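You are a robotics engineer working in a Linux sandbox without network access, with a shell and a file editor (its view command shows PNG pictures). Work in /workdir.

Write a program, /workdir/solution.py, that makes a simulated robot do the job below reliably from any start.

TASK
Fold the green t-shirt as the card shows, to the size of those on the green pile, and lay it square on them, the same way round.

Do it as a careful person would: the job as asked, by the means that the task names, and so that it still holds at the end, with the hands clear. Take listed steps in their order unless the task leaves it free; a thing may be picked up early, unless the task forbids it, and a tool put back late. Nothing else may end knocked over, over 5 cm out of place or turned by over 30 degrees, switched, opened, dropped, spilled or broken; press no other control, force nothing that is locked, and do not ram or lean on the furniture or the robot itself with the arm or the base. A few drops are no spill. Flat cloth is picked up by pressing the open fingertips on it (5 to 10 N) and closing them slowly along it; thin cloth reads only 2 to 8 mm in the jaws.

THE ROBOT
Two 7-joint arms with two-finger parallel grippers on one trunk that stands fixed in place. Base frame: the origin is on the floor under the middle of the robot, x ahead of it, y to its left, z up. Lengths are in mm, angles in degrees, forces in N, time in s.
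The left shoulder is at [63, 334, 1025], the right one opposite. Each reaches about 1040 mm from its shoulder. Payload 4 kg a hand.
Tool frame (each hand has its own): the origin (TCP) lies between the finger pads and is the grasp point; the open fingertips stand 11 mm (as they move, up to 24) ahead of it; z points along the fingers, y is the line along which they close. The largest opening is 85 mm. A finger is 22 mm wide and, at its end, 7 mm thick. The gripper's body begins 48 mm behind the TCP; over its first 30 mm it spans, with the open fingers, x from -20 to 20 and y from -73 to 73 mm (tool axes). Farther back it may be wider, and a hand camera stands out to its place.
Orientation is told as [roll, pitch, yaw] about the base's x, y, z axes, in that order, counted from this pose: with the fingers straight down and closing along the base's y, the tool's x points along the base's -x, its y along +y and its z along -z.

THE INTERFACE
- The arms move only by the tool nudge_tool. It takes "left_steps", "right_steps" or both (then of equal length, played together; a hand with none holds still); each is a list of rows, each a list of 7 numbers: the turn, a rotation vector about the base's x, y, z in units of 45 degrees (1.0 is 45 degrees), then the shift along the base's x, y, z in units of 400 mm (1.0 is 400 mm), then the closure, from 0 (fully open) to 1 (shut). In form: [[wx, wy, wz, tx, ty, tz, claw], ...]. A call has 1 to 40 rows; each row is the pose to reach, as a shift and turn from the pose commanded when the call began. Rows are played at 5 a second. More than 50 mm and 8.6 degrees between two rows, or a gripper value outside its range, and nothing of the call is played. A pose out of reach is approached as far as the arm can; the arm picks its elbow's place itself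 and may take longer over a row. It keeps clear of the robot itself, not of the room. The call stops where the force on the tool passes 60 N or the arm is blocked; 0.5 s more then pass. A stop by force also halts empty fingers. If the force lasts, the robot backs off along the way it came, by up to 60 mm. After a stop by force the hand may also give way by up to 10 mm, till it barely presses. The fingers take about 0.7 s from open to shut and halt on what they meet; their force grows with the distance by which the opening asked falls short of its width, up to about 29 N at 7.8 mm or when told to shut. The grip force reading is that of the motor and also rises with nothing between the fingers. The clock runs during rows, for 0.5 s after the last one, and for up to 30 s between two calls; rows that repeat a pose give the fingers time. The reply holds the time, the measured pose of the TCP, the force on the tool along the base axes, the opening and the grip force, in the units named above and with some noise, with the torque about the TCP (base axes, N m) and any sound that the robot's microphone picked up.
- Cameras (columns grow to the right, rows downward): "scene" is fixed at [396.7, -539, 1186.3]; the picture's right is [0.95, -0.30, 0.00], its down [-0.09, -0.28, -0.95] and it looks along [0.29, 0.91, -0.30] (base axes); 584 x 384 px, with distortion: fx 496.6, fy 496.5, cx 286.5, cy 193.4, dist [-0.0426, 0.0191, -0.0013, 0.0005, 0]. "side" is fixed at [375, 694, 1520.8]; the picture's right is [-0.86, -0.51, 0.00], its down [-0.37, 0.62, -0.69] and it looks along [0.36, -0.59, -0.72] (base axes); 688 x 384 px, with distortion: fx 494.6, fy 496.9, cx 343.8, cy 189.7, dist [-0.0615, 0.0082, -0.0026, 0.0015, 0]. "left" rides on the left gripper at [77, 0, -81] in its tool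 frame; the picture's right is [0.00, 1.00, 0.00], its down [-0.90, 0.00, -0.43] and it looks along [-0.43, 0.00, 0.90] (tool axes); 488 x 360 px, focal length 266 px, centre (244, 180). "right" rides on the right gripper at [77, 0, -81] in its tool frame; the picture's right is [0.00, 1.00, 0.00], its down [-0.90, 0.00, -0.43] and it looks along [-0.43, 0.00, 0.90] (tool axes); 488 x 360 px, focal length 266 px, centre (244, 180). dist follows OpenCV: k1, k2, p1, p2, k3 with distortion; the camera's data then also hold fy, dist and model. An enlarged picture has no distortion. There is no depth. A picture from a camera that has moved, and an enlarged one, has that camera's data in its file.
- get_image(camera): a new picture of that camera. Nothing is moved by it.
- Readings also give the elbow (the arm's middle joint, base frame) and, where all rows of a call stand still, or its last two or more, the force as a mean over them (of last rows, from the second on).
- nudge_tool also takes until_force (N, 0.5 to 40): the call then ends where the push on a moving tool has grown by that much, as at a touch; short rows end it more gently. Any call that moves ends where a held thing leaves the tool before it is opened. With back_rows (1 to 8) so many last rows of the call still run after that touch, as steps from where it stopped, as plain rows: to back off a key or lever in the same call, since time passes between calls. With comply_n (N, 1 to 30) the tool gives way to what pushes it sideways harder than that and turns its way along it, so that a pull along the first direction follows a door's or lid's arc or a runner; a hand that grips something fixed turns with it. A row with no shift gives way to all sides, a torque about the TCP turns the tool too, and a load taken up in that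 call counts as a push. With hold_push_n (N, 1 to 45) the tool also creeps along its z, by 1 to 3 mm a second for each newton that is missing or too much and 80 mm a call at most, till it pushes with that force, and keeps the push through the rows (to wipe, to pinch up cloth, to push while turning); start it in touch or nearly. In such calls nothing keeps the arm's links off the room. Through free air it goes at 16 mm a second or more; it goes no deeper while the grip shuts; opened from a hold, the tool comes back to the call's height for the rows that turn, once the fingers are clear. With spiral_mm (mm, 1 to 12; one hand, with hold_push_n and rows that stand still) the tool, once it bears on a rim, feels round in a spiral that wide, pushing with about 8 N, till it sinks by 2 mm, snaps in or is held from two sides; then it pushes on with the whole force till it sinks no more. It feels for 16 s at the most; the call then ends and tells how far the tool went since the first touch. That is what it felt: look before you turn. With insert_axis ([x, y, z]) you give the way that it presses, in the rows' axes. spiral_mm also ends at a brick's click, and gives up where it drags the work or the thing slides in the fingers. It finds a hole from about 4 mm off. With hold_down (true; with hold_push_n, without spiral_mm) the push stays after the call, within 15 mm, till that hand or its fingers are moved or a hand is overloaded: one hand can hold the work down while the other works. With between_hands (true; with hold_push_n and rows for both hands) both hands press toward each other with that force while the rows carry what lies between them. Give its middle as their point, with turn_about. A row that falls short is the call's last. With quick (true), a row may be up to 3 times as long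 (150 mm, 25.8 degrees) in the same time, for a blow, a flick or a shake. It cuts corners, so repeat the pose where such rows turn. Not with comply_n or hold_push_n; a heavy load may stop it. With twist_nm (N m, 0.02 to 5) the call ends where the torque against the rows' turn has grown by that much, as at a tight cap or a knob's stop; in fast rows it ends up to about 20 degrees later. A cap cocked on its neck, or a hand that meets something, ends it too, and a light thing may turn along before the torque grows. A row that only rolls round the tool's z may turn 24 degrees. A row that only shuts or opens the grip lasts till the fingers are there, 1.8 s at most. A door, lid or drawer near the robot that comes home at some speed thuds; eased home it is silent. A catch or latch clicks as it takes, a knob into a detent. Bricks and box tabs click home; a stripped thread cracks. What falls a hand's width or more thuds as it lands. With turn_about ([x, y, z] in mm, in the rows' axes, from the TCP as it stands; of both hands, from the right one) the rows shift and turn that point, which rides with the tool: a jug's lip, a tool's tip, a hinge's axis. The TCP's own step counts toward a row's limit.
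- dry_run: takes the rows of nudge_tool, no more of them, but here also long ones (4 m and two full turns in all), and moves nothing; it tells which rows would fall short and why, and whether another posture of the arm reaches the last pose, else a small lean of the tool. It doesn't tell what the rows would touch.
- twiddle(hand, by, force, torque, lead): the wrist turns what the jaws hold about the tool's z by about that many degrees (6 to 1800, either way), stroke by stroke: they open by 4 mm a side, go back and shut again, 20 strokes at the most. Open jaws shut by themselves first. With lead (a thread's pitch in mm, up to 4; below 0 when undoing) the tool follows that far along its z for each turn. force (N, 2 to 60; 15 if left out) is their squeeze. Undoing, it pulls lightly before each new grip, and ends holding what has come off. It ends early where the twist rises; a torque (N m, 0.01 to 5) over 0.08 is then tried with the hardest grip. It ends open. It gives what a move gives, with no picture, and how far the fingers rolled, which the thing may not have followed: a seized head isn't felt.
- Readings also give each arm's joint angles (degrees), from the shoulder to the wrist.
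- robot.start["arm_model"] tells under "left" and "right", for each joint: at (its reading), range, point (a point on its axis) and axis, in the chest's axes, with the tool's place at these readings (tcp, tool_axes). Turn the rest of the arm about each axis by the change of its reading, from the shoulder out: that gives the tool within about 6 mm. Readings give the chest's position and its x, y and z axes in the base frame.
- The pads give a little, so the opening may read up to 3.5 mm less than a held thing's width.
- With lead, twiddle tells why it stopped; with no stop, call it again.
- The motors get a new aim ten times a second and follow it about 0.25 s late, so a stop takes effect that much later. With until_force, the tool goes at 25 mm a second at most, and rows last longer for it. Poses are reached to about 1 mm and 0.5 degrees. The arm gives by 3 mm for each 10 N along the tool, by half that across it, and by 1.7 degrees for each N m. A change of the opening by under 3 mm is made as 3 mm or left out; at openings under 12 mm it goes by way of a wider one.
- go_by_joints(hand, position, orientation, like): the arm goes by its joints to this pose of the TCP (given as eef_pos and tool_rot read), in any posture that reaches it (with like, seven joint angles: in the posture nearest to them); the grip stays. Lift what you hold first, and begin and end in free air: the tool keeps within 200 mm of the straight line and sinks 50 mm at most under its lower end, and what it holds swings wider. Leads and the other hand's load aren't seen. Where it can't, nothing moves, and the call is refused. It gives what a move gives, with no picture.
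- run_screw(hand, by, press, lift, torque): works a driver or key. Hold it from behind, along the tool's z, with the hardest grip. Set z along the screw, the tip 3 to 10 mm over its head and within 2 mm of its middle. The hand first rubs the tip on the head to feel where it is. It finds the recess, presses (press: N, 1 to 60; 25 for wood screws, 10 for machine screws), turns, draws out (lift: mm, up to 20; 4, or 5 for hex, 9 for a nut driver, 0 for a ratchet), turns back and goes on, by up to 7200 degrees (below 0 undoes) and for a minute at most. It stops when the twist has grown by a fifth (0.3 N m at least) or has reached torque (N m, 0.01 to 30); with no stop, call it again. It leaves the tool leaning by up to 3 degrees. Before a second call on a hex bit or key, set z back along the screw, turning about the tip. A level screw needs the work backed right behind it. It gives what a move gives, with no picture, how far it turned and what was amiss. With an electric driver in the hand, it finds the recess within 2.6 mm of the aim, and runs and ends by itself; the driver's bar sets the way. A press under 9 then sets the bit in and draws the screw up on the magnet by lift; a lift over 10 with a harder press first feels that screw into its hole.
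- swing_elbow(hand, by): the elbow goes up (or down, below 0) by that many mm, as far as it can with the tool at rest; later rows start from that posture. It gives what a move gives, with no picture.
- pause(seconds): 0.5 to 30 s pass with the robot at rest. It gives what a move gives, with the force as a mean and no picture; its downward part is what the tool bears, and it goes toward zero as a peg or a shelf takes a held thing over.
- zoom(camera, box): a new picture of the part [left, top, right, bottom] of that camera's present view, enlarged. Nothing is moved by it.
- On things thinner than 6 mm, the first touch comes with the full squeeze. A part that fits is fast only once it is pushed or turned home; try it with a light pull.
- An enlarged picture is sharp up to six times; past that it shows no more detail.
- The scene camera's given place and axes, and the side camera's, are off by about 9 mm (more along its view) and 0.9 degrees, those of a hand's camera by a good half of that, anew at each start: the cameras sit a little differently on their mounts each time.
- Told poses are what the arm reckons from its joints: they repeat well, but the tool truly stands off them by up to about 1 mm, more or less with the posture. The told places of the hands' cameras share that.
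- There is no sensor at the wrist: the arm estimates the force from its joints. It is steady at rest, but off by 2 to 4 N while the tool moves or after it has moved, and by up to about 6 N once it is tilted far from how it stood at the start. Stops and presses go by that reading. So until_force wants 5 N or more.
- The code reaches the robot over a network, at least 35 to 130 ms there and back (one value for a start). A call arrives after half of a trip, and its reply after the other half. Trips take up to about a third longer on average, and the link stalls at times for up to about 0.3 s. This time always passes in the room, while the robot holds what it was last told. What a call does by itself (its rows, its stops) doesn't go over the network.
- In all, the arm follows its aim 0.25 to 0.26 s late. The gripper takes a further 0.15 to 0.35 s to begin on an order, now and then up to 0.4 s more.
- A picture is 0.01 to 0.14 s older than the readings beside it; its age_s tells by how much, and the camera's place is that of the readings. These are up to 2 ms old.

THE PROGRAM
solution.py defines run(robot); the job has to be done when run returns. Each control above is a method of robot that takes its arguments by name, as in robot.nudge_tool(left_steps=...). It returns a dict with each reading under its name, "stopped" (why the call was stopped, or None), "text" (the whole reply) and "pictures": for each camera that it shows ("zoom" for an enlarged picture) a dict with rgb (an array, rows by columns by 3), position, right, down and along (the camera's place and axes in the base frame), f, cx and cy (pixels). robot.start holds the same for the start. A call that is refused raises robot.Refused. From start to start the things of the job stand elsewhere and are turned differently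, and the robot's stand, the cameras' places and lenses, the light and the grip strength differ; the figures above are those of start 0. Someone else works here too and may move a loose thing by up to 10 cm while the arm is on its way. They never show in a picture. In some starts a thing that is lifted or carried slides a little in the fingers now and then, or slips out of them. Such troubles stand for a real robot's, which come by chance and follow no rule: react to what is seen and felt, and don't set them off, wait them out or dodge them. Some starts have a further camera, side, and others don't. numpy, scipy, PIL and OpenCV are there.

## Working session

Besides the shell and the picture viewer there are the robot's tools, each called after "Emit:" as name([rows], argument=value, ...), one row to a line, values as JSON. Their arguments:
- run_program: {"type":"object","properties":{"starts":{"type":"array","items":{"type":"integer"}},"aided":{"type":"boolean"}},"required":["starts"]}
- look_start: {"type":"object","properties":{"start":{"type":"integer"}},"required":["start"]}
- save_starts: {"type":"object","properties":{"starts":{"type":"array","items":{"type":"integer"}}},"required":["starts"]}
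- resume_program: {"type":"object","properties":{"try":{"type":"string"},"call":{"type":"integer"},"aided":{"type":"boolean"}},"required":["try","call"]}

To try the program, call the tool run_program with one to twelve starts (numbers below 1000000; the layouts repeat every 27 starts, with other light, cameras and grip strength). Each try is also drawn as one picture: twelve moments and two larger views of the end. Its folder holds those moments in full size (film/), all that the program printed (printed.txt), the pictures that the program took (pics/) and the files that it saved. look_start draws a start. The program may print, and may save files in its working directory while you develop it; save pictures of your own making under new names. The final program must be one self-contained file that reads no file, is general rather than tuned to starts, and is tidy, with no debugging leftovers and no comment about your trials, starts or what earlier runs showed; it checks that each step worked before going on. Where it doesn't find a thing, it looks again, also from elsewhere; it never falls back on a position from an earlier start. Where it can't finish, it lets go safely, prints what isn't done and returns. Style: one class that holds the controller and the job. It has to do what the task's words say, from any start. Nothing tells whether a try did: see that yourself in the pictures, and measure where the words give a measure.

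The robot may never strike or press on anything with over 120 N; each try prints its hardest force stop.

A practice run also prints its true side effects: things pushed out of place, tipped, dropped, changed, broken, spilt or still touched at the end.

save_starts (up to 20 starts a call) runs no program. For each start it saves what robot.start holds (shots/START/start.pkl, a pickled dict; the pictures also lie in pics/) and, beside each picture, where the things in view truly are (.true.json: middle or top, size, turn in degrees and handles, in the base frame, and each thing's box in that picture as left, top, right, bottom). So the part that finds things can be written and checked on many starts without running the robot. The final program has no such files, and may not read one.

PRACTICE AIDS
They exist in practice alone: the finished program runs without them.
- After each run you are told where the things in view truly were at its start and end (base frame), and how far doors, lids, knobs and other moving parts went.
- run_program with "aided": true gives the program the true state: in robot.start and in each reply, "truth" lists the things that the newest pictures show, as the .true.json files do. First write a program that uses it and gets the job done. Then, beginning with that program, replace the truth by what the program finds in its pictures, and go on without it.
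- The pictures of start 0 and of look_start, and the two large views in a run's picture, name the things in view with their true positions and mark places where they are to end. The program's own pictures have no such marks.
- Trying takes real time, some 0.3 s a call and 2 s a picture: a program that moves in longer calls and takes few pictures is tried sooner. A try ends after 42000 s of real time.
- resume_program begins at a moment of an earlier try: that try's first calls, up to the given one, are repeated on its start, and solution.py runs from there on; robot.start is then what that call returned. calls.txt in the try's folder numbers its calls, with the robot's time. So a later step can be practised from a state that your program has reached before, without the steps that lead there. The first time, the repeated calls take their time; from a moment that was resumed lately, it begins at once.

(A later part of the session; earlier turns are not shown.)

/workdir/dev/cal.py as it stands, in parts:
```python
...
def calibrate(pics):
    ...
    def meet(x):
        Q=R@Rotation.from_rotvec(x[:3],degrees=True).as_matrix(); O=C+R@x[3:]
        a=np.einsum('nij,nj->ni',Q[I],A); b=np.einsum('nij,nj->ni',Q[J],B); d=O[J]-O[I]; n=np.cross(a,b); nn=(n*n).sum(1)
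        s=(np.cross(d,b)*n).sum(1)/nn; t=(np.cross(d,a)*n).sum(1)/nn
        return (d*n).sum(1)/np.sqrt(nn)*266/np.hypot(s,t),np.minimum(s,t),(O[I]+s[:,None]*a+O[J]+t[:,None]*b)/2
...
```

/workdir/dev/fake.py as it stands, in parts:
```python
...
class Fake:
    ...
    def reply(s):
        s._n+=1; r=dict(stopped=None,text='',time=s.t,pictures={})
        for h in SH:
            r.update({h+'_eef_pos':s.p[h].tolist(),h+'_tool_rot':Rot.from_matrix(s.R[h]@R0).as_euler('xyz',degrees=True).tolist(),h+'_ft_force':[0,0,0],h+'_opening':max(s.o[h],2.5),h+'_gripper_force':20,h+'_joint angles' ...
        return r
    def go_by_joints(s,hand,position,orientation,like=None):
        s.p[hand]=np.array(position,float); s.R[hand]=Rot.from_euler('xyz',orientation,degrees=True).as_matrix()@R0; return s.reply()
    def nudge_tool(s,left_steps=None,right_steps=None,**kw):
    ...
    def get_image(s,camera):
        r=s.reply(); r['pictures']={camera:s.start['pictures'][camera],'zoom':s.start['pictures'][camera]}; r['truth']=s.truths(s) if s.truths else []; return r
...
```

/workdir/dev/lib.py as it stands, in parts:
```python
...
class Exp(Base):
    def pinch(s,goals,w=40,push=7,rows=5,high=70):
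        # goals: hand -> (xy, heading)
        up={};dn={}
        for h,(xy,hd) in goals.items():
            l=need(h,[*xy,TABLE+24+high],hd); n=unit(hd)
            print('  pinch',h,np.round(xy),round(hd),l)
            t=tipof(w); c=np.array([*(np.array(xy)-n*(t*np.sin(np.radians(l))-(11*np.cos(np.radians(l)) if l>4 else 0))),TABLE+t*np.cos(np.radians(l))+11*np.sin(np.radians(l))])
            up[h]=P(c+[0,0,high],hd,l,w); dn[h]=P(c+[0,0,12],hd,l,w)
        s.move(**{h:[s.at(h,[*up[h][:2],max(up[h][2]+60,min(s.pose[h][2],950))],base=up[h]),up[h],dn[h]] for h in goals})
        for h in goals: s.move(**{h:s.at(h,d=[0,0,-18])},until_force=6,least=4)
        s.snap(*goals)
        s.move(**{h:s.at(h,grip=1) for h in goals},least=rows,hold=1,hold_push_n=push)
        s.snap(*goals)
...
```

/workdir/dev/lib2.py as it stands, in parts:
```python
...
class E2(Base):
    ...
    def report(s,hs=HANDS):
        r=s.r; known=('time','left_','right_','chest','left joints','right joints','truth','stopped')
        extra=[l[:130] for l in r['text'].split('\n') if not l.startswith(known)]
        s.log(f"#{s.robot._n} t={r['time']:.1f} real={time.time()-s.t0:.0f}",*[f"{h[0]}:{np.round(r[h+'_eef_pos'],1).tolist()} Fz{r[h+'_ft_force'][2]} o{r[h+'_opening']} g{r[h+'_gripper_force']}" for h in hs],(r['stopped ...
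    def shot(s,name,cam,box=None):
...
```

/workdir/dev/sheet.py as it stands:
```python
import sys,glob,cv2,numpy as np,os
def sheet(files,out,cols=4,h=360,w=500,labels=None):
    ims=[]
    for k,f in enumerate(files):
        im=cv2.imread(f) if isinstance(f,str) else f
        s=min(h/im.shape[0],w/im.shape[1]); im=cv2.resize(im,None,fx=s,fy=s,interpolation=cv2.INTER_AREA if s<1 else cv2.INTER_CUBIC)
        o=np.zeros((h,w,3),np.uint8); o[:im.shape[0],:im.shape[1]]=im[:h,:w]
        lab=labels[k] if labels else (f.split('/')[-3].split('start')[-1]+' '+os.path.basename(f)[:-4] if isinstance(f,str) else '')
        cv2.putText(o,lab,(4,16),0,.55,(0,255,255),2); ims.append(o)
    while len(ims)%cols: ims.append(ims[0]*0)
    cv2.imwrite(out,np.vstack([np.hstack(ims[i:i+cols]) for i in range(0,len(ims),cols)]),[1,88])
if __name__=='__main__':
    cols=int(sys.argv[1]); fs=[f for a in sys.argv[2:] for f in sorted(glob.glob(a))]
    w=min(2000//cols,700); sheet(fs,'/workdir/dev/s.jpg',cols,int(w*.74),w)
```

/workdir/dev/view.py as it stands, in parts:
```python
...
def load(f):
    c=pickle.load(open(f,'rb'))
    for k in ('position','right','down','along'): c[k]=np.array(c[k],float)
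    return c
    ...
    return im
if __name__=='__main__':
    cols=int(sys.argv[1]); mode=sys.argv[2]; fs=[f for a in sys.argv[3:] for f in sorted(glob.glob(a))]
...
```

View /workdir/dev/s.jpg

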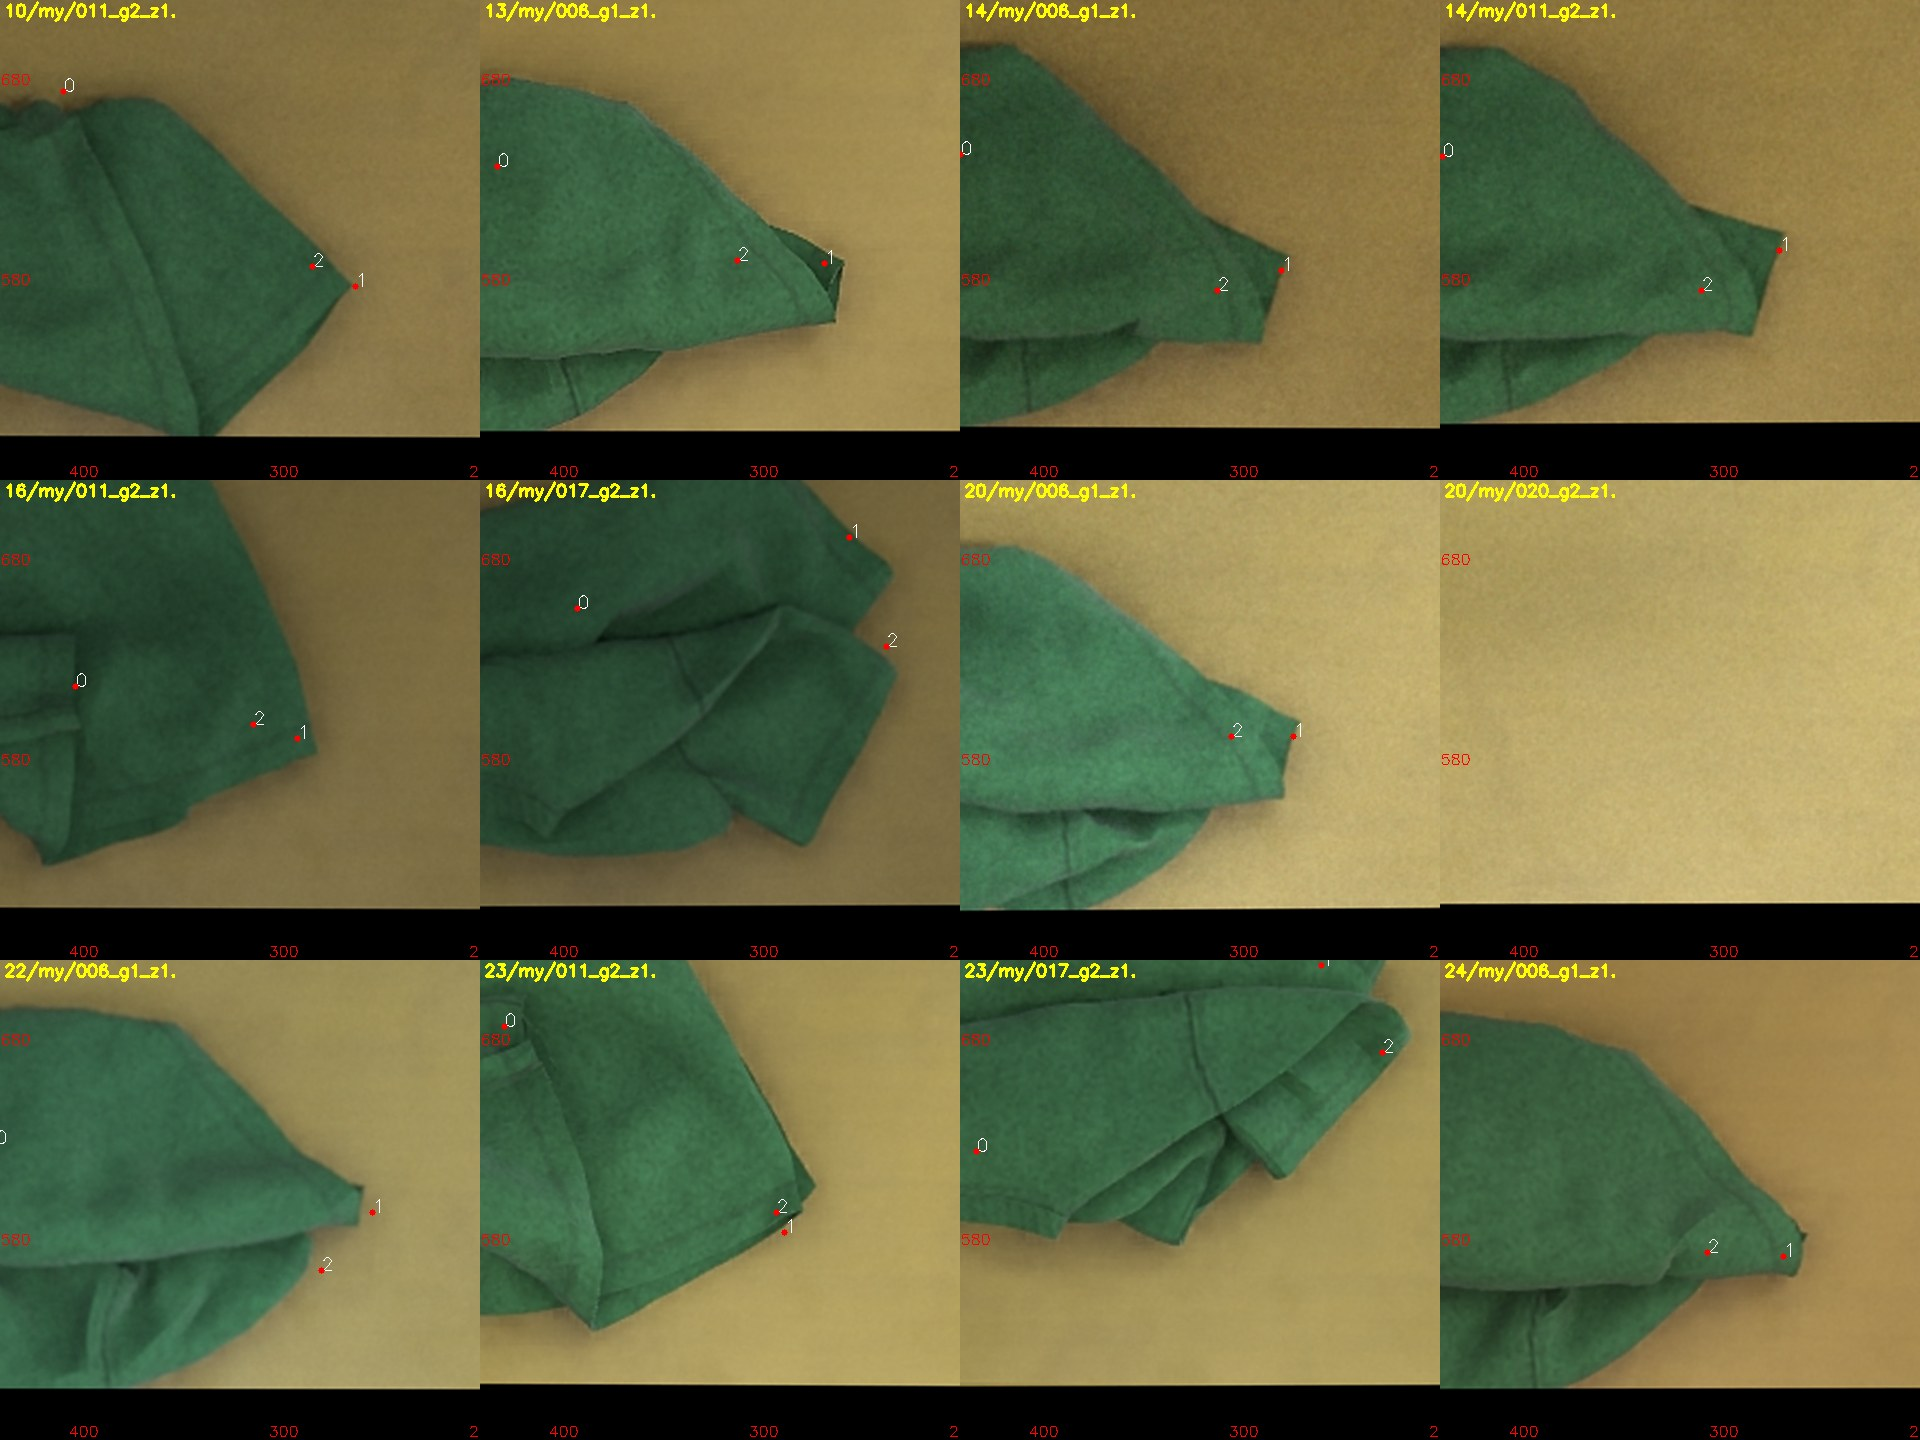

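```bash
cd /workdir/dev; cat > core.py <<'E'
"""Folds the green t-shirt as its card shows and lays it on the pile.

Lengths are in mm and angles in degrees. A hand's pose is
[x, y, height, heading, tilt_x, tilt_y, opening]: the place of the fingertips
over the table, the direction of the ridge that they pinch up, the way they
lean, and the opening asked. A step that fails raises RuntimeError.
"""
import cv2
import numpy as np
from scipy.optimize import least_squares
from scipy.spatial import cKDTree
from scipy.spatial.transform import Rotation

HANDS = ("left", "right")
SHOULDER = {"left": np.array([63.0, 334, 1025]), "right": np.array([63.0, -334, 1025])}
REACH = 706       # shoulder to wrist, with the elbow a little bent
TOOL = 310        # wrist to TCP
TIP = 23.5        # TCP to the tips of nearly shut fingers

# Top views: corner, size in pixels and mm a pixel.
CORNER, SIZE, STEP = np.array([400.0, -420]), (470, 840), 1.5

# One side of the spread shirt: u runs from the middle to the sleeve, v from the neck to the hem.
NECK = [(-52, 0), (-25, 10), (0, 13), (25, 10), (52, 0)]
SHOULDER_SEAM, SLEEVE_TIP, CUFF_END, ARMPIT = (137, 38), (253, 105), (200, 182), (162, 168)
HEM_CORNER = (158, 415)
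PATTERN = {
    "neck": NECK + [SHOULDER_SEAM],
    "sleeve": [SHOULDER_SEAM, SLEEVE_TIP, CUFF_END, ARMPIT],
    "side": [ARMPIT, HEM_CORNER],
    "hem": [HEM_CORNER, (-50, HEM_CORNER[1])],
}


def unit(degrees):
    return np.array([np.cos(np.radians(degrees)), np.sin(np.radians(degrees))])


def bearing(vector):
    return np.degrees(np.arctan2(vector[1], vector[0]))


def normed(vector):
    return vector / np.linalg.norm(vector, axis=-1, keepdims=True)


def turning(degrees):
    return np.column_stack([unit(degrees), unit(degrees + 90)])


def nearest_turn(angle, to, period=360):
    """The angle, give or take whole periods, that lies nearest to another."""
    return to + (angle - to + period / 2) % period - period / 2


def disc(radius):
    return cv2.getStructuringElement(cv2.MORPH_ELLIPSE, (2 * round(radius / STEP) + 1,) * 2)


def points_of(mask):
    return np.argwhere(mask)[:, ::-1] * STEP + CORNER


class ShirtFolder:
    JAW = 26              # opening for an edge pinch
    PIN = 1.0             # share of the closing way that the outer finger makes up
    SKEW = 12             # the shirt is spread this much askew, its collar farther off
    DRAG_FROM = 330
    DROP = 85
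    SIDE_LOOP = 6         # length that the bend of a fold takes up
    HEM_LOOP = 11
    HEM_JAW = 32
    TURN_JAW = 44
    WIPE = 16
    FRICTION = 0.7

    def __init__(self, robot):
        self.robot = robot
        self.reply = robot.start
        self.table = 740.0
        self.mount = np.zeros(6)
        self.pose = {hand: np.array([0, 0, 0, 0, 0, 0, 85.0]) for hand in HANDS}
        self.pile = self.pile_height = self.edge = self.blocked = None

    # ------------------------------------------------------------ arms

    @staticmethod
    def tool_axes(poses):
        poses = np.atleast_2d(poses)
        tilt = np.column_stack([poses[:, 5], -poses[:, 4], 0 * poses[:, 0]])
        spin = poses[:, 3:4] * [0, 0, 1]
        turn = Rotation.from_rotvec(tilt, degrees=True) * Rotation.from_rotvec(spin, degrees=True)
        return turn.as_matrix() * [1, -1, -1]

    def tcp(self, poses):
        """Where the TCP stands when the lowest part of the fingertips is at the pose."""
        poses = np.atleast_2d(poses)
        axes = self.tool_axes(poses)
        rise = axes[:, 2, 0]
        place = poses[:, :3] - TIP * axes[:, :, 2]
        place[:, :2] += 11 * np.clip(rise / 0.35, -1, 1)[:, None] * axes[:, :2, 0]
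        place[:, 2] += self.table + 11 * abs(rise) + (poses[:, 6] / 2 + 3) * abs(axes[:, 2, 1])
        return place

    def reaches(self, hand, poses):
        wrist = self.tcp(poses) - TOOL * self.tool_axes(poses)[:, :, 2]
        return np.linalg.norm(wrist - SHOULDER[hand], axis=1) <= REACH

    def within_reach(self, hand, poses):
        """The poses, with the fingers leaning away from the shoulder as far as is needed."""
        poses = np.array(poses)
        lean = np.zeros_like(poses)
        lean[:, 4:6] = 64 * normed(poses[:, :2] - SHOULDER[hand][:2])
        lean[self.reaches(hand, poses)] = 0
        for _ in range(8):
            lean /= 2
            poses += lean * ~self.reaches(hand, poses + lean)[:, None]
        return poses + lean

    @staticmethod
    def outward(hand, point):
        return bearing(point[:2] - SHOULDER[hand][:2])

    def at(self, hand, point=None, height=None, heading=None, tilt=None, opening=None):
        """The hand's present pose, with the given parts changed."""
        pose = self.pose[hand].copy()
        for part, value in ((slice(2), point), (2, height), (3, heading), (slice(4, 6), tilt), (6, opening)):
            if value is not None:
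                pose[part] = value
        return pose

    def read_poses(self):
        for hand, pose in self.pose.items():
            turn = Rotation.from_euler("xyz", self.reply[hand + "_tool_rot"], degrees=True)
            axes = turn.as_matrix() * [-1, 1, -1]
            along = axes[:, 2]
            lean = np.degrees(np.arccos(np.clip(-along[2], -1, 1)))
            pose[4:6] = lean * unit(bearing(along))
            level = self.tool_axes(pose)[0].T @ axes
            pose[3] -= bearing(level[:, 0])
            pose[:3] += self.reply[hand + "_eef_pos"] - self.tcp(pose)[0]

    def play(self, rows, **options):
        """Plays rows of poses; tells why they were stopped, or None."""
        done, total = 0, len(next(iter(rows.values())))
        while done < total:
            steps, count = {}, 40
            for hand, poses in rows.items():
                poses, now = np.array(poses[done:done + 40]), self.pose[hand]
                turns = Rotation.from_matrix(self.tool_axes(poses) @ self.tool_axes(now)[0].T)
                steps[hand] = np.column_stack([turns.as_rotvec(degrees=True) / 45,
                                               (self.tcp(poses) - self.tcp(now)) / 400,
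                                               np.clip(1 - poses[:, 6] / 85, 0, 1)])
                count = min(count, len(poses), *np.flatnonzero(turns.magnitude() > 2.9))
            self.reply = self.robot.nudge_tool(
                **{hand + "_steps": steps[hand][:count].tolist() for hand in rows}, **options)
            done += count
            for hand in rows:
                self.pose[hand] = np.array(rows[hand][done - 1])
            self.read_poses()
            if self.reply["stopped"]:
                return self.reply["stopped"]
        return None

    def move(self, ways, speed=235, rest=0, **options):
        """Takes the hands through their poses, in step with each other."""
        ways = {hand: np.vstack([self.pose[hand], way]) for hand, way in ways.items()}
        rows = {hand: [] for hand in ways}
        share = np.linspace(0, 1, 25)
        for leg in range(len(next(iter(ways.values()))) - 1):
            paths, cost = {}, np.full(len(share) - 1, 1e-6)
            for hand, way in ways.items():
                path = self.within_reach(hand, way[leg] + share[:, None] * (way[leg + 1] - way[leg]))
                if leg == 0:
                    path[0] = way[0]
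                axes = self.tool_axes(path)
                turn = Rotation.from_matrix(axes[1:] @ axes[:-1].transpose(0, 2, 1)).magnitude()
                shift = np.linalg.norm(np.diff(self.tcp(path), axis=0), axis=1)
                cost = np.maximum(cost, np.maximum(np.degrees(turn) / 8.2, shift * 5 / speed))
                paths[hand] = path
            cost = np.r_[0, np.cumsum(cost)]
            marks = np.linspace(0, cost[-1], int(np.ceil(cost[-1])) + 1)[1:]
            for hand, path in paths.items():
                rows[hand] += list(np.column_stack([np.interp(marks, cost, part) for part in path.T]))
        stop = self.play({hand: row + row[-1:] * rest for hand, row in rows.items()}, **options)
        if stop and "until_force" not in options:
            raise RuntimeError(stop)
        return stop

    def level_pose(self, hand, point, heading, opening, lean=0):
        """A pose with both fingertips on the table, as near to the heading as the arm reaches."""
        outward = self.outward(hand, point)
        heading = nearest_turn(heading, outward, 180)
        for limit in (48, 66):
            for steered in np.linspace(heading, outward, 13):
                poses = np.array([[*point, 50, steered, *(more * unit(steered)), opening]
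                                  for more in range(lean, limit)])
                good = self.reaches(hand, poses)
                if good.any():
                    return poses[good.argmax()]
        raise RuntimeError("the shirt lies out of reach")

    def pinch(self, grips, opening, thickness=3, floor=0, right_lean=0):
        """Presses the open fingertips on the cloth and shuts them slowly along it.

        grips gives for each hand a point, a heading and the direction into the cloth.
        """
        poses = {hand: self.level_pose(hand, point, heading, opening, right_lean * (hand == "right"))
                 for hand, (point, heading, _) in grips.items()}
        up = np.eye(7)[2]
        self.move({hand: [pose + (floor + 70) * up, pose + (floor + thickness - 30) * up]
                   for hand, pose in poses.items()})
        self.move({hand: pose + (floor + thickness / 2 - 50) * up for hand, pose in poses.items()}, speed=70)
        rows = {}
        for hand, (_, _, inward) in grips.items():
            now = self.pose[hand]
            closing = unit(now[3] + 90)
            sweep = self.PIN * (closing @ inward) * closing * opening / 2
            shut = np.r_[np.zeros(3), np.linspace(0, 1, 5)[1:], np.ones(3)]
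            rows[hand] = [self.at(hand, now[:2] + part * sweep + 0.5 * (row % 2) * unit(now[3]),
                                  opening=opening * (1 - part)) for row, part in enumerate(shut)]
        self.play(rows, hold_push_n=6)
        for hand in grips:
            self.pose[hand][6] = 0
            self.pose[hand][2] -= 1.5
        if any(self.reply[hand + "_opening"] < 1 for hand in grips):
            raise RuntimeError("the fingers shut on nothing")

    def release(self, wipes, opening=None):
        """Opens the hands, strokes the pinched edges flat along the given vectors and rises."""
        rows = {}
        for hand, wipe in wipes.items():
            now = self.at(hand, opening=opening or self.JAW)
            rows[hand] = [now + [*(part * np.asarray(wipe, float)), rise, 0, 0, 0, 0]
                          for part, rise in ((0, 0), (0.5, 1), (1, 3), (1.2, 20), (1.2, 60))]
        self.play(rows)

    def withdraw(self, left):
        """Takes both hands up and away, the left one to where it looks."""
        right = [430, -230, 290, 10, 15, 3, 85]
        self.move({hand: [self.at(hand, height=max(self.pose[hand][2], 130)), goal]
                   for hand, goal in zip(HANDS, (left, right))}, rest=1)

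    def let_go(self):
        """Lowers whatever the hands still hold to the table and opens them."""
        shut = [hand for hand in HANDS if self.pose[hand][6] < 10]
        holding = [hand for hand in shut if self.reply[hand + "_opening"] > 1]
        if len(holding) == 1 and self.pose[holding[0]][2] > 100:
            hand = holding[0]
            point = np.clip(self.pose[hand][:2], [self.edge + 130, 250], [self.edge + 220, 600])
            if hand == "right":
                point[1] = 250
            other = HANDS[hand == "left"]
            aside = [480, 620 if other == "left" else -230, 300, 10, 15, 3, 85]
            self.move({other: aside})
            self.move({hand: [self.at(hand, point), self.at(hand, point, 60)]})
        if shut:
            self.release({hand: (0, 0) for hand in shut}, 50)

    # ------------------------------------------------------------ sight

    @staticmethod
    def view_pose(x, y, height, heading, lean):
        return [x, y, height, heading, *(lean * unit(heading)), 85]

    def look(self, pose=None):
        if pose is not None:
            self.withdraw(pose)
        return self.robot.get_image(camera="left")["pictures"]["left"]

    @staticmethod
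    def camera(picture, mount):
        """The hand camera's true axes and place, given how it sits on its mount."""
        axes = np.column_stack([picture["right"], picture["down"], picture["along"]])
        return axes @ Rotation.from_rotvec(mount[:3], degrees=True).as_matrix(), picture["position"] + axes @ mount[3:]

    def calibrate(self, pictures):
        """Finds the mount that makes the pictures agree; gives the points they share."""
        sift, found, pairs = cv2.SIFT_create(500, contrastThreshold=0.02), [], []
        for picture in pictures:
            grey = cv2.cvtColor(np.ascontiguousarray(picture["rgb"]), cv2.COLOR_RGB2GRAY)
            spots, marks = sift.detectAndCompute(grey[:round(0.62 * len(grey))], None)
            rays = [[*((np.add(spot.pt, 0.25) - (picture["cx"], picture["cy"])) / picture["f"]), 1] for spot in spots]
            for other, (other_rays, other_marks) in enumerate(found):
                if min(len(rays), len(other_rays)) > 1:
                    pairs += [(len(found), other, rays[best.queryIdx], other_rays[best.trainIdx])
                              for best, second in cv2.BFMatcher().knnMatch(marks, other_marks, k=2)
                              if best.distance < 0.75 * second.distance]
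            found.append((rays, marks))
        if len(pairs) < 10:
            return np.empty((0, 3))
        first, second, ray, other_ray = map(np.array, zip(*pairs))

        def meet(mount):
            axes, places = map(np.array, zip(*(self.camera(picture, mount) for picture in pictures)))
            a, b = np.einsum("nij,nj->ni", axes[first], ray), np.einsum("nij,nj->ni", axes[second], other_ray)
            base, normal = places[second] - places[first], np.cross(a, b)
            square = (normal ** 2).sum(1)
            s, t = ((np.cross(base, way) * normal).sum(1) / square for way in (b, a))
            miss = (base * normal).sum(1) / np.sqrt(square) * pictures[0]["f"] / np.hypot(s, t)
            return miss, np.minimum(s, t), places[first] + s[:, None] * a

        for limit in (10, 2, 1):
            miss, depth, _ = meet(self.mount)
            keep = (abs(miss) < limit) & (depth > 150) & (depth < 1600)
            self.mount = least_squares(lambda mount: np.r_[meet(mount)[0][keep], mount / [2, 2, 2, 20, 20, 20]],
                                       self.mount, loss="soft_l1", f_scale=0.3).x
        return meet(self.mount)[2][keep]

    def colours(self, picture, height):
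        """Masks of the green, the white and the bare table, as seen from straight above."""
        axes, place = self.camera(picture, self.mount)
        lens = [[picture["f"], 0, picture["cx"] - 0.5], [0, picture["f"], picture["cy"] - 0.5], [0, 0, 1]]
        plane = np.column_stack([[STEP, 0, 0], [0, STEP, 0], [*CORNER, self.table + height] - place])
        top = cv2.warpPerspective(np.asarray(picture["rgb"], np.float32) + 6, lens @ axes.T @ plane, SIZE,
                                  flags=cv2.INTER_LINEAR | cv2.WARP_INVERSE_MAP)
        seen = top.min(2) > 5
        red, green, blue = np.log(cv2.GaussianBlur(top, (0, 0), 0.8) + 0.1).transpose(2, 0, 1)
        greenness, blueness = green - red, blue - green
        bare = seen & (greenness < 0.15) & (blueness < -0.3)
        greenness -= np.median(greenness[bare])
        blueness -= np.median(blueness[bare])
        cloth = seen & (greenness > 0.27) & (blueness < 0.42)
        white = seen & ~cloth & (blueness > 0.28) & (green > np.median(green[bare]) - 0.35)
        return cloth, white, seen & ~cloth & (blueness < 0.22)

    def garments(self, picture, height, without=None):
        """The green things that lie on the table, the largest first."""
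        cloth, white, bare = self.colours(picture, height)
        if without is not None:
            cloth &= ~without
        count, labels, stats, _ = cv2.connectedComponentsWithStats(
            cv2.morphologyEx(cloth.astype(np.uint8), cv2.MORPH_OPEN, disc(1.5)))
        found = []
        for label in range(1, count):
            if stats[label, cv2.CC_STAT_AREA] * STEP ** 2 < 1500:
                continue
            mask = (labels == label).astype(np.uint8)
            if bare[cv2.dilate(mask, disc(12)) > cv2.dilate(mask, disc(6))].mean() < 0.2:
                continue
            hull = cv2.fillConvexPoly(np.zeros_like(mask), cv2.convexHull(cv2.findNonZero(mask)), 1)
            printed = cv2.morphologyEx(white & hull, cv2.MORPH_OPEN, disc(1.5))
            border = max(cv2.findContours(mask | cv2.dilate(printed, disc(1.5)), cv2.RETR_EXTERNAL,
                                          cv2.CHAIN_APPROX_NONE)[0], key=cv2.contourArea)
            cv2.fillPoly(mask, [border], 1)
            outline = border[::2, 0] * STEP + CORNER
            tangent = np.roll(outline, -2, 0) - np.roll(outline, 2, 0) + 1e-6
            normals = normed(tangent[:, ::-1] * [1, -1]) * np.sign(cv2.contourArea(border, True))
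            inside = points_of(mask)
            found.append({"mask": mask, "inside": inside, "centre": inside.mean(0), "area": len(inside) * STEP ** 2,
                          "outline": outline + normals * STEP / 2, "normals": normals,
                          "print": points_of(printed & mask)})
        return sorted(found, key=lambda garment: -garment["area"])

    @staticmethod
    def measure(garment, axis):
        """The rectangle of a folded garment whose collar points about along the axis."""
        outline, normals = garment["outline"], garment["normals"]
        for _ in range(3):
            across = turning(90) @ axis
            along, aside = outline @ axis, outline @ across
            middle = (along > along.min() + 15) & (along < along.max() - 30)
            sides = [middle & (normals @ across * side > 0.8) for side in (1, -1)]
            bottom = (normals @ axis < -0.8) & (along < along.mean())
            if min(part.sum() for part in (*sides, bottom)) < 8:
                return None
            slope = np.mean([np.polyfit(along[side], aside[side], 1)[0] for side in sides])
            axis = normed(axis + slope * across)
        left, right = (np.median(aside[side]) for side in sides)
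        top, foot = along.max(), np.median(along[bottom])
        box = {"axis": axis, "across": across, "width": left - right, "length": top - foot,
               "middle": axis * (top + foot) / 2 + across * (left + right) / 2,
               "out": max(aside.max() - left, right - aside.min(), foot - along.min())}
        return {**garment, **box, "fill": garment["area"] / (box["width"] * box["length"])}

    def as_folded(self, garment):
        """The garment's rectangle if it lies folded with its print on top, else None."""
        if len(garment["print"]) * STEP ** 2 < 800:
            return None
        corners = cv2.boxPoints(cv2.minAreaRect(garment["outline"].astype(np.float32)))
        ways = normed(np.roll(corners, 1, 0) - corners)
        box = self.measure(garment, ways[np.argmax(ways @ (garment["centre"] - garment["print"].mean(0)))])
        return box if box and box["fill"] > 0.85 and box["out"] < 20 else None

    def pile_view(self, point):
        """A pose from which the hand camera looks straight down on a point."""
        heading = self.outward("left", point)
        return self.view_pose(*(point - 70 * unit(heading)), 340, heading, 25)

    def find_pile(self, pictures=()):
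        """Measures the pile from straight above, after a search if it is not where it was."""
        def piles(picture):
            return list(filter(None, map(self.as_folded, self.garments(picture, self.pile_height - 5))))

        guesses = [self.pile["middle"]] if self.pile else [
            pile["middle"] for picture in pictures for pile in piles(picture)]
        for guess in [*guesses[:2], (700, -100), (700, 150), (650, -250), (700, 450)]:
            point = np.array(guess, float)
            for _ in range(2):
                seen = piles(self.look(self.pile_view(point)))
                if not seen:
                    break
                pile = min(seen, key=lambda pile: np.linalg.norm(pile["middle"] - point))
                if np.linalg.norm(pile["middle"] - point) < 35:
                    self.pile = pile
                    return
                point = pile["middle"]
        raise RuntimeError("no pile is to be seen")

    def map_table(self, pictures):
        """Finds the table's near edge and what stands on the table behind the work."""
        edges, self.blocked = [], np.empty((0, 2))
        for picture in pictures:
            _, white, bare = self.colours(picture, 0)
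            bare = cv2.morphologyEx(bare.astype(np.uint8), cv2.MORPH_OPEN, disc(15))
            edges += list(bare.argmax(1)[bare.any(1)] * STEP + CORNER[0])
            card = cv2.morphologyEx(white.astype(np.uint8), cv2.MORPH_CLOSE, disc(6))
            for garment in self.garments(picture, 0):
                card &= ~garment["mask"]
            self.blocked = np.vstack([self.blocked, points_of(cv2.morphologyEx(card, cv2.MORPH_OPEN, disc(9)))[::7]])
        self.edge = np.percentile(edges, 30)
        self.blocked = self.blocked[(self.blocked[:, 0] > self.edge + 150) & (self.blocked[:, 1] < 760)]

    def room(self, y, margin):
        """How far out the table is free around y."""
        return self.blocked[abs(self.blocked[:, 1] - y) < margin, 0].min(initial=1200)

    def survey(self, height=4):
        """The shirt as seen from above; looks from elsewhere if it is not wholly in view."""
        pile = cv2.dilate(self.pile["mask"], disc(14)) > 0
        for y in (430, 170, -100):
            found = self.garments(self.look(self.view_pose(610, y, 440, 0, 15)), height, pile)
            if found and found[0]["outline"][:, 1].min() > y - 420:
                return found[0]
        raise RuntimeError("the shirt is not to be seen")

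    @staticmethod
    def find_side(shirt):
        """Fits one side of the pattern to the outline.

        Gives its origin, its axes u and v as columns, how well each part fits,
        and where the sleeve's tip lies.
        """
        points, normals, parts = [], [], []
        for part, corners in PATTERN.items():
            for a, b in zip(np.array(corners[:-1], float), np.array(corners[1:], float)):
                count = max(2, round(np.linalg.norm(b - a) / (7 if part == "sleeve" else 12)))
                points += [a + (b - a) * (i + 0.5) / count for i in range(count)]
                normals += [turning(-90) @ normed(b - a)] * count
                parts += [part] * count
        points, normals, parts = map(np.array, (points, normals, parts))
        outline, facing = shirt["outline"], shirt["normals"]
        tree = cKDTree(np.column_stack([outline, 20 * facing]))

        def match(origin, axes, chosen=slice(None)):
            placed = origin + points[chosen] @ axes.T
            gap, index = tree.query(np.column_stack([placed, 20 * normals[chosen] @ axes.T]))
            return placed, index, np.exp(-(gap / 13) ** 2)

        def refine(origin, axes, chosen=slice(None)):
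            for _ in range(10):
                placed, index, weight = match(origin, axes, chosen)
                pivot, normal = placed.mean(0), facing[index]
                rows = np.column_stack([normal, ((placed - pivot) @ turning(90).T * normal).sum(1) / 100])
                miss = ((outline[index] - placed) * normal).sum(1)
                step = np.linalg.solve(rows.T * weight @ rows + 0.1 * np.eye(3), rows.T * weight @ miss)
                turn = turning(np.degrees(step[2] / 100))
                origin, axes = pivot + step[:2] + turn @ (origin - pivot), turn @ axes
            return origin, axes

        guesses = []
        for mirror in (np.eye(2), np.diag([-1.0, 1])):
            for anchor in (np.flatnonzero(parts == "sleeve")[[10, 25]].tolist() + [np.flatnonzero(parts == "side")[10]]):
                for point, normal in zip(outline[::2], facing[::2]):
                    axes = turning(bearing(normal) - bearing(mirror @ normals[anchor])) @ mirror
                    guesses.append((point - axes @ points[anchor], axes))
        guesses.sort(key=lambda guess: -match(*guess, slice(None, None, 2))[2].sum())
        origin, axes = max((refine(*guess) for guess in guesses[:15]), key=lambda fit: match(*fit)[2].sum())
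        weight = match(origin, axes)[2]
        side = {"origin": origin, "axes": axes, **{part: weight[parts == part].mean() for part in PATTERN}}
        sleeve = refine(origin, axes, parts == "sleeve")
        side["sleeve"] = match(*sleeve, parts == "sleeve")[2].mean()
        side["tip"] = sleeve[0] + sleeve[1] @ SLEEVE_TIP
        return side

    @staticmethod
    def corner(shirt, near, direction, radius=45):
        """The outermost point along a direction near a place, and the way into the cloth there."""
        outline, inside = shirt["outline"], shirt["inside"]
        away = np.linalg.norm(outline - near, axis=1)
        close = outline[away < away.min() + radius]
        reach = close @ direction
        point = close[reach > reach.max() - 2].mean(0)
        return point, normed(inside[np.linalg.norm(inside - point, axis=1) < 35].mean(0) - point)

    def lobe(self, shirt):
        """The end of the largest piece that stands out from a heap, and the way into it."""
        mask = shirt["mask"]
        depth = cv2.distanceTransform(mask, cv2.DIST_L2, 5)
        core = depth > 0.7 * depth.max()
        beyond = cv2.distanceTransform((~core).astype(np.uint8), cv2.DIST_L2, 5) - 0.7 * depth.max()
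        beyond = np.clip(beyond, 0, None) * mask
        count, labels = cv2.connectedComponents((beyond > 2).astype(np.uint8))
        if count < 2:
            return self.corner(shirt, shirt["centre"] + [-200, 0], np.array([-1.0, 0]))
        best = labels == 1 + np.argmax([beyond[labels == label].sum() for label in range(1, count)])
        end = points_of(best & (beyond > 0.7 * beyond[best].max())).mean(0)
        return self.corner(shirt, end, normed(end - shirt["centre"]))

    # ------------------------------------------------------------ the job

    def prepare(self):
        """Raises the arms, sets the camera right and finds the table and the pile."""
        for hand, position, like in (("left", [503, 400, 1150], [0, 20, 0, 83, 0, 68, 0]),
                                     ("right", [430, -200, 1050], [20, 15, 0, 90, 0, 70, 0])):
            self.reply = self.robot.go_by_joints(hand=hand, position=position, orientation=[0, 0, 180], like=like)
        self.read_poses()
        self.PARK = None
        views = [(520, 400, 460, 0, 35), (570, 240, 435, -45, 45), (640, 70, 295, -85, 30),
                 (650, -75, 345, -35, 25), (610, 0, 295, 55, 28), (625, 170, 385, 0, 15)]
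        pictures = [self.look(self.view_pose(*view)) for view in views]
        points = self.calibrate(pictures)
        self.map_table([pictures[0], pictures[-1]])
        self.feel_table(pictures[0])
        self.pile_height = 35
        self.find_pile(pictures[::-1])
        on_pile = points[np.linalg.norm(points[:, :2] - self.pile["middle"], axis=1) < 90, 2] - self.table
        if len(on_pile) >= 5:
            self.pile_height = np.median(on_pile)

    def feel_table(self, picture):
        """Touches the table where it is bare, to learn its height."""
        bare = self.colours(picture, 0)[2].astype(np.uint8)
        free = points_of(cv2.erode(cv2.morphologyEx(bare, cv2.MORPH_CLOSE, disc(5)), disc(70)))
        if not len(free):
            raise RuntimeError("there is no room on the table")
        spot = free[np.linalg.norm(free - (600, 500), axis=1).argmin()]
        self.move({"left": [[*spot, height, 0, 0, 0, 20] for height in (150, 35)]})
        if not self.move({"left": self.at("left", height=-40)}, until_force=6):
            raise RuntimeError("the table is not to be felt")
        self.table += self.pose["left"][2] + 0.3
        self.read_poses()

    def on_table(self, point, inward):
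        """The point, moved into the cloth until the table is under it."""
        if inward[0] > 0.3:
            return point + inward * max(0, self.edge + 8 - point[0]) / inward[0]
        return point

    def shake_out(self, end, inward, depth):
        """Lifts the shirt by one end until it hangs, and lays it out along the table."""
        point = self.on_table(end + depth * inward, inward)
        self.pinch({"left": (point, bearing(inward), np.zeros(2))}, 40, thickness=12)
        start, finish = np.array([self.edge + 135, 160]), np.array([self.edge + 145, 700])
        way = [self.at("left", height=60)]
        for share, height in ((0, 570), (0, 530), (0.33, 400), (0.57, 275), (0.8, 150), (1, 15)):
            point = start + share * (finish - start)
            heading = self.outward("left", point)
            way.append([*point, height, heading, *(min(height / 13, 40) * unit(heading)), 0])
        self.move({"left": way})
        self.release({"left": (0, 0)}, 34)

    def stretch_out(self, shirt):
        """Takes the long-drawn shirt by both ends, pulls it taut and draws it on to the table."""
        grips = {}
        for hand, way, depth in zip(HANDS, ([0, 1], [0, -1]), (14, 9)):
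            end, inward = self.corner(shirt, shirt["centre"] + 600 * np.array(way), np.array(way))
            grips[hand] = (self.on_table(end + depth * inward, inward), bearing(inward), np.zeros(2))
        self.pinch(grips, 30, thickness=8)
        right_y = max(150, self.pile["outline"][:, 1].max() + 80)
        span = np.linalg.norm(grips["left"][0] - grips["right"][0])

        def both(x, height, span, skew=0):
            places = np.array([x, right_y]) + span * unit(90 - skew), np.array([x, right_y])
            return {hand: [*place, height, self.outward(hand, place), *(15 * unit(self.outward(hand, place))), 0]
                    for hand, place in zip(HANDS, places)}

        def through(*stations):
            return {hand: [station[hand] for station in stations] for hand in HANDS}

        self.move(through({hand: self.at(hand, height=60) for hand in HANDS}, both(self.edge + 20, 370, span)))
        self.move({"left": both(self.edge + 20, 370, 500)["left"]}, until_force=5)
        span = np.linalg.norm(self.pose["left"][:2] - self.pose["right"][:2]) - 25
        end = min(self.edge + 315, self.room(right_y, 110) - 45)
        self.move(through(both(self.edge - 30, 280, span), both(self.edge + 100, 110, span, 3), both(end, 8, span, 7)))
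        self.release({hand: (0, 0) for hand in HANDS}, 30)

    def side_grips(self, shirt, side):
        """Where to take one side: by the sleeve's tip and by the corner of the hem."""
        u, v = side["axes"].T
        tip, inward = self.corner(shirt, side["tip"], normed(u - 0.2 * v), 20)
        hem, into_hem = self.corner(shirt, side["origin"] + side["axes"] @ HEM_CORNER, normed(u + 1.3 * v), 90)
        return {"left": (self.on_table(tip + 11 * inward, inward), bearing(v), -u),
                "right": (self.on_table(hem + 15 * into_hem, into_hem), bearing(v), -u)}

    def carried(self, hand, change, place):
        """The hand's heading once the cloth that it holds has been turned or flipped by a matrix."""
        return nearest_turn(bearing(change @ unit(self.pose[hand][3])), self.outward(hand, place))

    def arc(self, hand, hinge, start, loop, heading, angles, height, tilt=(0, 0)):
        """Poses that swing a flap's held point from start over the hinge to its other side."""
        radius, now = np.linalg.norm(start - hinge), self.pose[hand]
        poses = []
        for angle in angles:
            share, (out, up) = angle / 180, unit(angle)
            point = hinge + (start - hinge) * (out + share * loop / radius)
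            turned = (angle - angles[0]) / (180 - angles[0])
            poses.append([*point, 0.85 * radius * up + 3 + share * height, heading[0] + turned * (heading[1] - heading[0]),
                          *(share * np.asarray(tilt, float)), now[6]])
        return poses

    def trailing(self, height, length):
        """How far ahead of its flat place cloth comes to lie when it is drawn from a height."""
        lifted = np.sqrt(height ** 2 * (1 + self.FRICTION ** 2) + 2 * self.FRICTION * height * length) - self.FRICTION * height
        pull = self.FRICTION * max(length - lifted, 1)
        return lifted - pull * np.arcsinh(lifted / pull)

    def spread(self, shirt, side):
        """Hangs the shirt by one side, draws it flat on to the table and folds that side in."""
        grips = self.side_grips(shirt, side)
        tip = side["tip"]
        self.pinch(grips, self.JAW, thickness=4)
        held = {"left": np.subtract(SLEEVE_TIP, [np.linalg.norm(grips["left"][0] - tip) + self.JAW / 2, -3]),
                "right": np.subtract(HEM_CORNER, [10 + self.JAW / 2, 12])}
        u, v = unit(-self.SKEW), unit(-90 - self.SKEW)
        half = self.pile["width"] / 2
        origin = np.array([self.edge + 12 + SLEEVE_TIP[0] * u[0] - SLEEVE_TIP[1] * v[0], 715])
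        hinges = origin + half * u + np.outer([100, 250, 400], v)
        origin[0] -= np.clip(max(x + 8 - self.room(y, 75) for x, y in hinges), 0, 25)
        change = np.column_stack([-u, v]) @ side["axes"].T
        first = (self.edge - 20 - origin[0] - held["left"][1] * v[0]) / u[0]
        ways = {}
        for hand, (out, down) in held.items():
            line, lower = origin + down * v, self.DROP * (hand == "right")
            heading = self.carried(hand, change, line)
            way = [self.at(hand, self.pose[hand][:2] + 15 * grips[hand][2], 60)]
            for along, height, lean in ((first + 110, 540, 35), (first, 540, 35), (first, self.DRAG_FROM, 15)):
                place = line + along * u
                way.append([*place, height - lower, heading, *(lean * unit(self.outward(hand, place))), 0])
            height = out - half + 70
            drawn = out - self.trailing(height, 2 * out + 23)
            way.append([*(line + drawn * u), height, heading, 0, 0, 0])
            ways[hand] = way + self.arc(hand, line + half * u, line + out * u, self.SIDE_LOOP, (heading, heading),
                                        (110, 130, 150, 165, 180), 5, 20 * u)
        self.move(ways)
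        self.release({hand: -self.WIPE * u for hand in HANDS})

    def far_fold(self, shirt, side):
        """The folded edge opposite the open side: its distance from the middle at neck and hem."""
        out, down = ((shirt["outline"] - side["origin"]) @ side["axes"]).T
        edge = (shirt["normals"] @ side["axes"][:, 0] < -0.7) & (down > 35) & (down < HEM_CORNER[1] - 15) & (out < 0)
        if edge.sum() < 40:
            return None
        line = np.polyfit(down[edge], -out[edge], 1)
        return np.polyval(line, [0, HEM_CORNER[1]]), abs(np.polyval(line, down[edge]) + out[edge]).max()

    def lies_ready(self, shirt, side):
        """Whether the shirt lies flat and face down, with its far side folded in."""
        fold = self.far_fold(shirt, side)
        return (fold is not None and len(shirt["print"]) * STEP ** 2 < 100
                and min(side[part] for part in PATTERN) > 0.5
                and abs(fold[0] - self.pile["width"] / 2).max() < 30 and fold[1] < 15)

    def open_out(self):
        """Works on the shirt until it lies face down with its far side folded in."""
        last = None
        for _ in range(12):
            shirt = self.survey()
            side = self.find_side(shirt)
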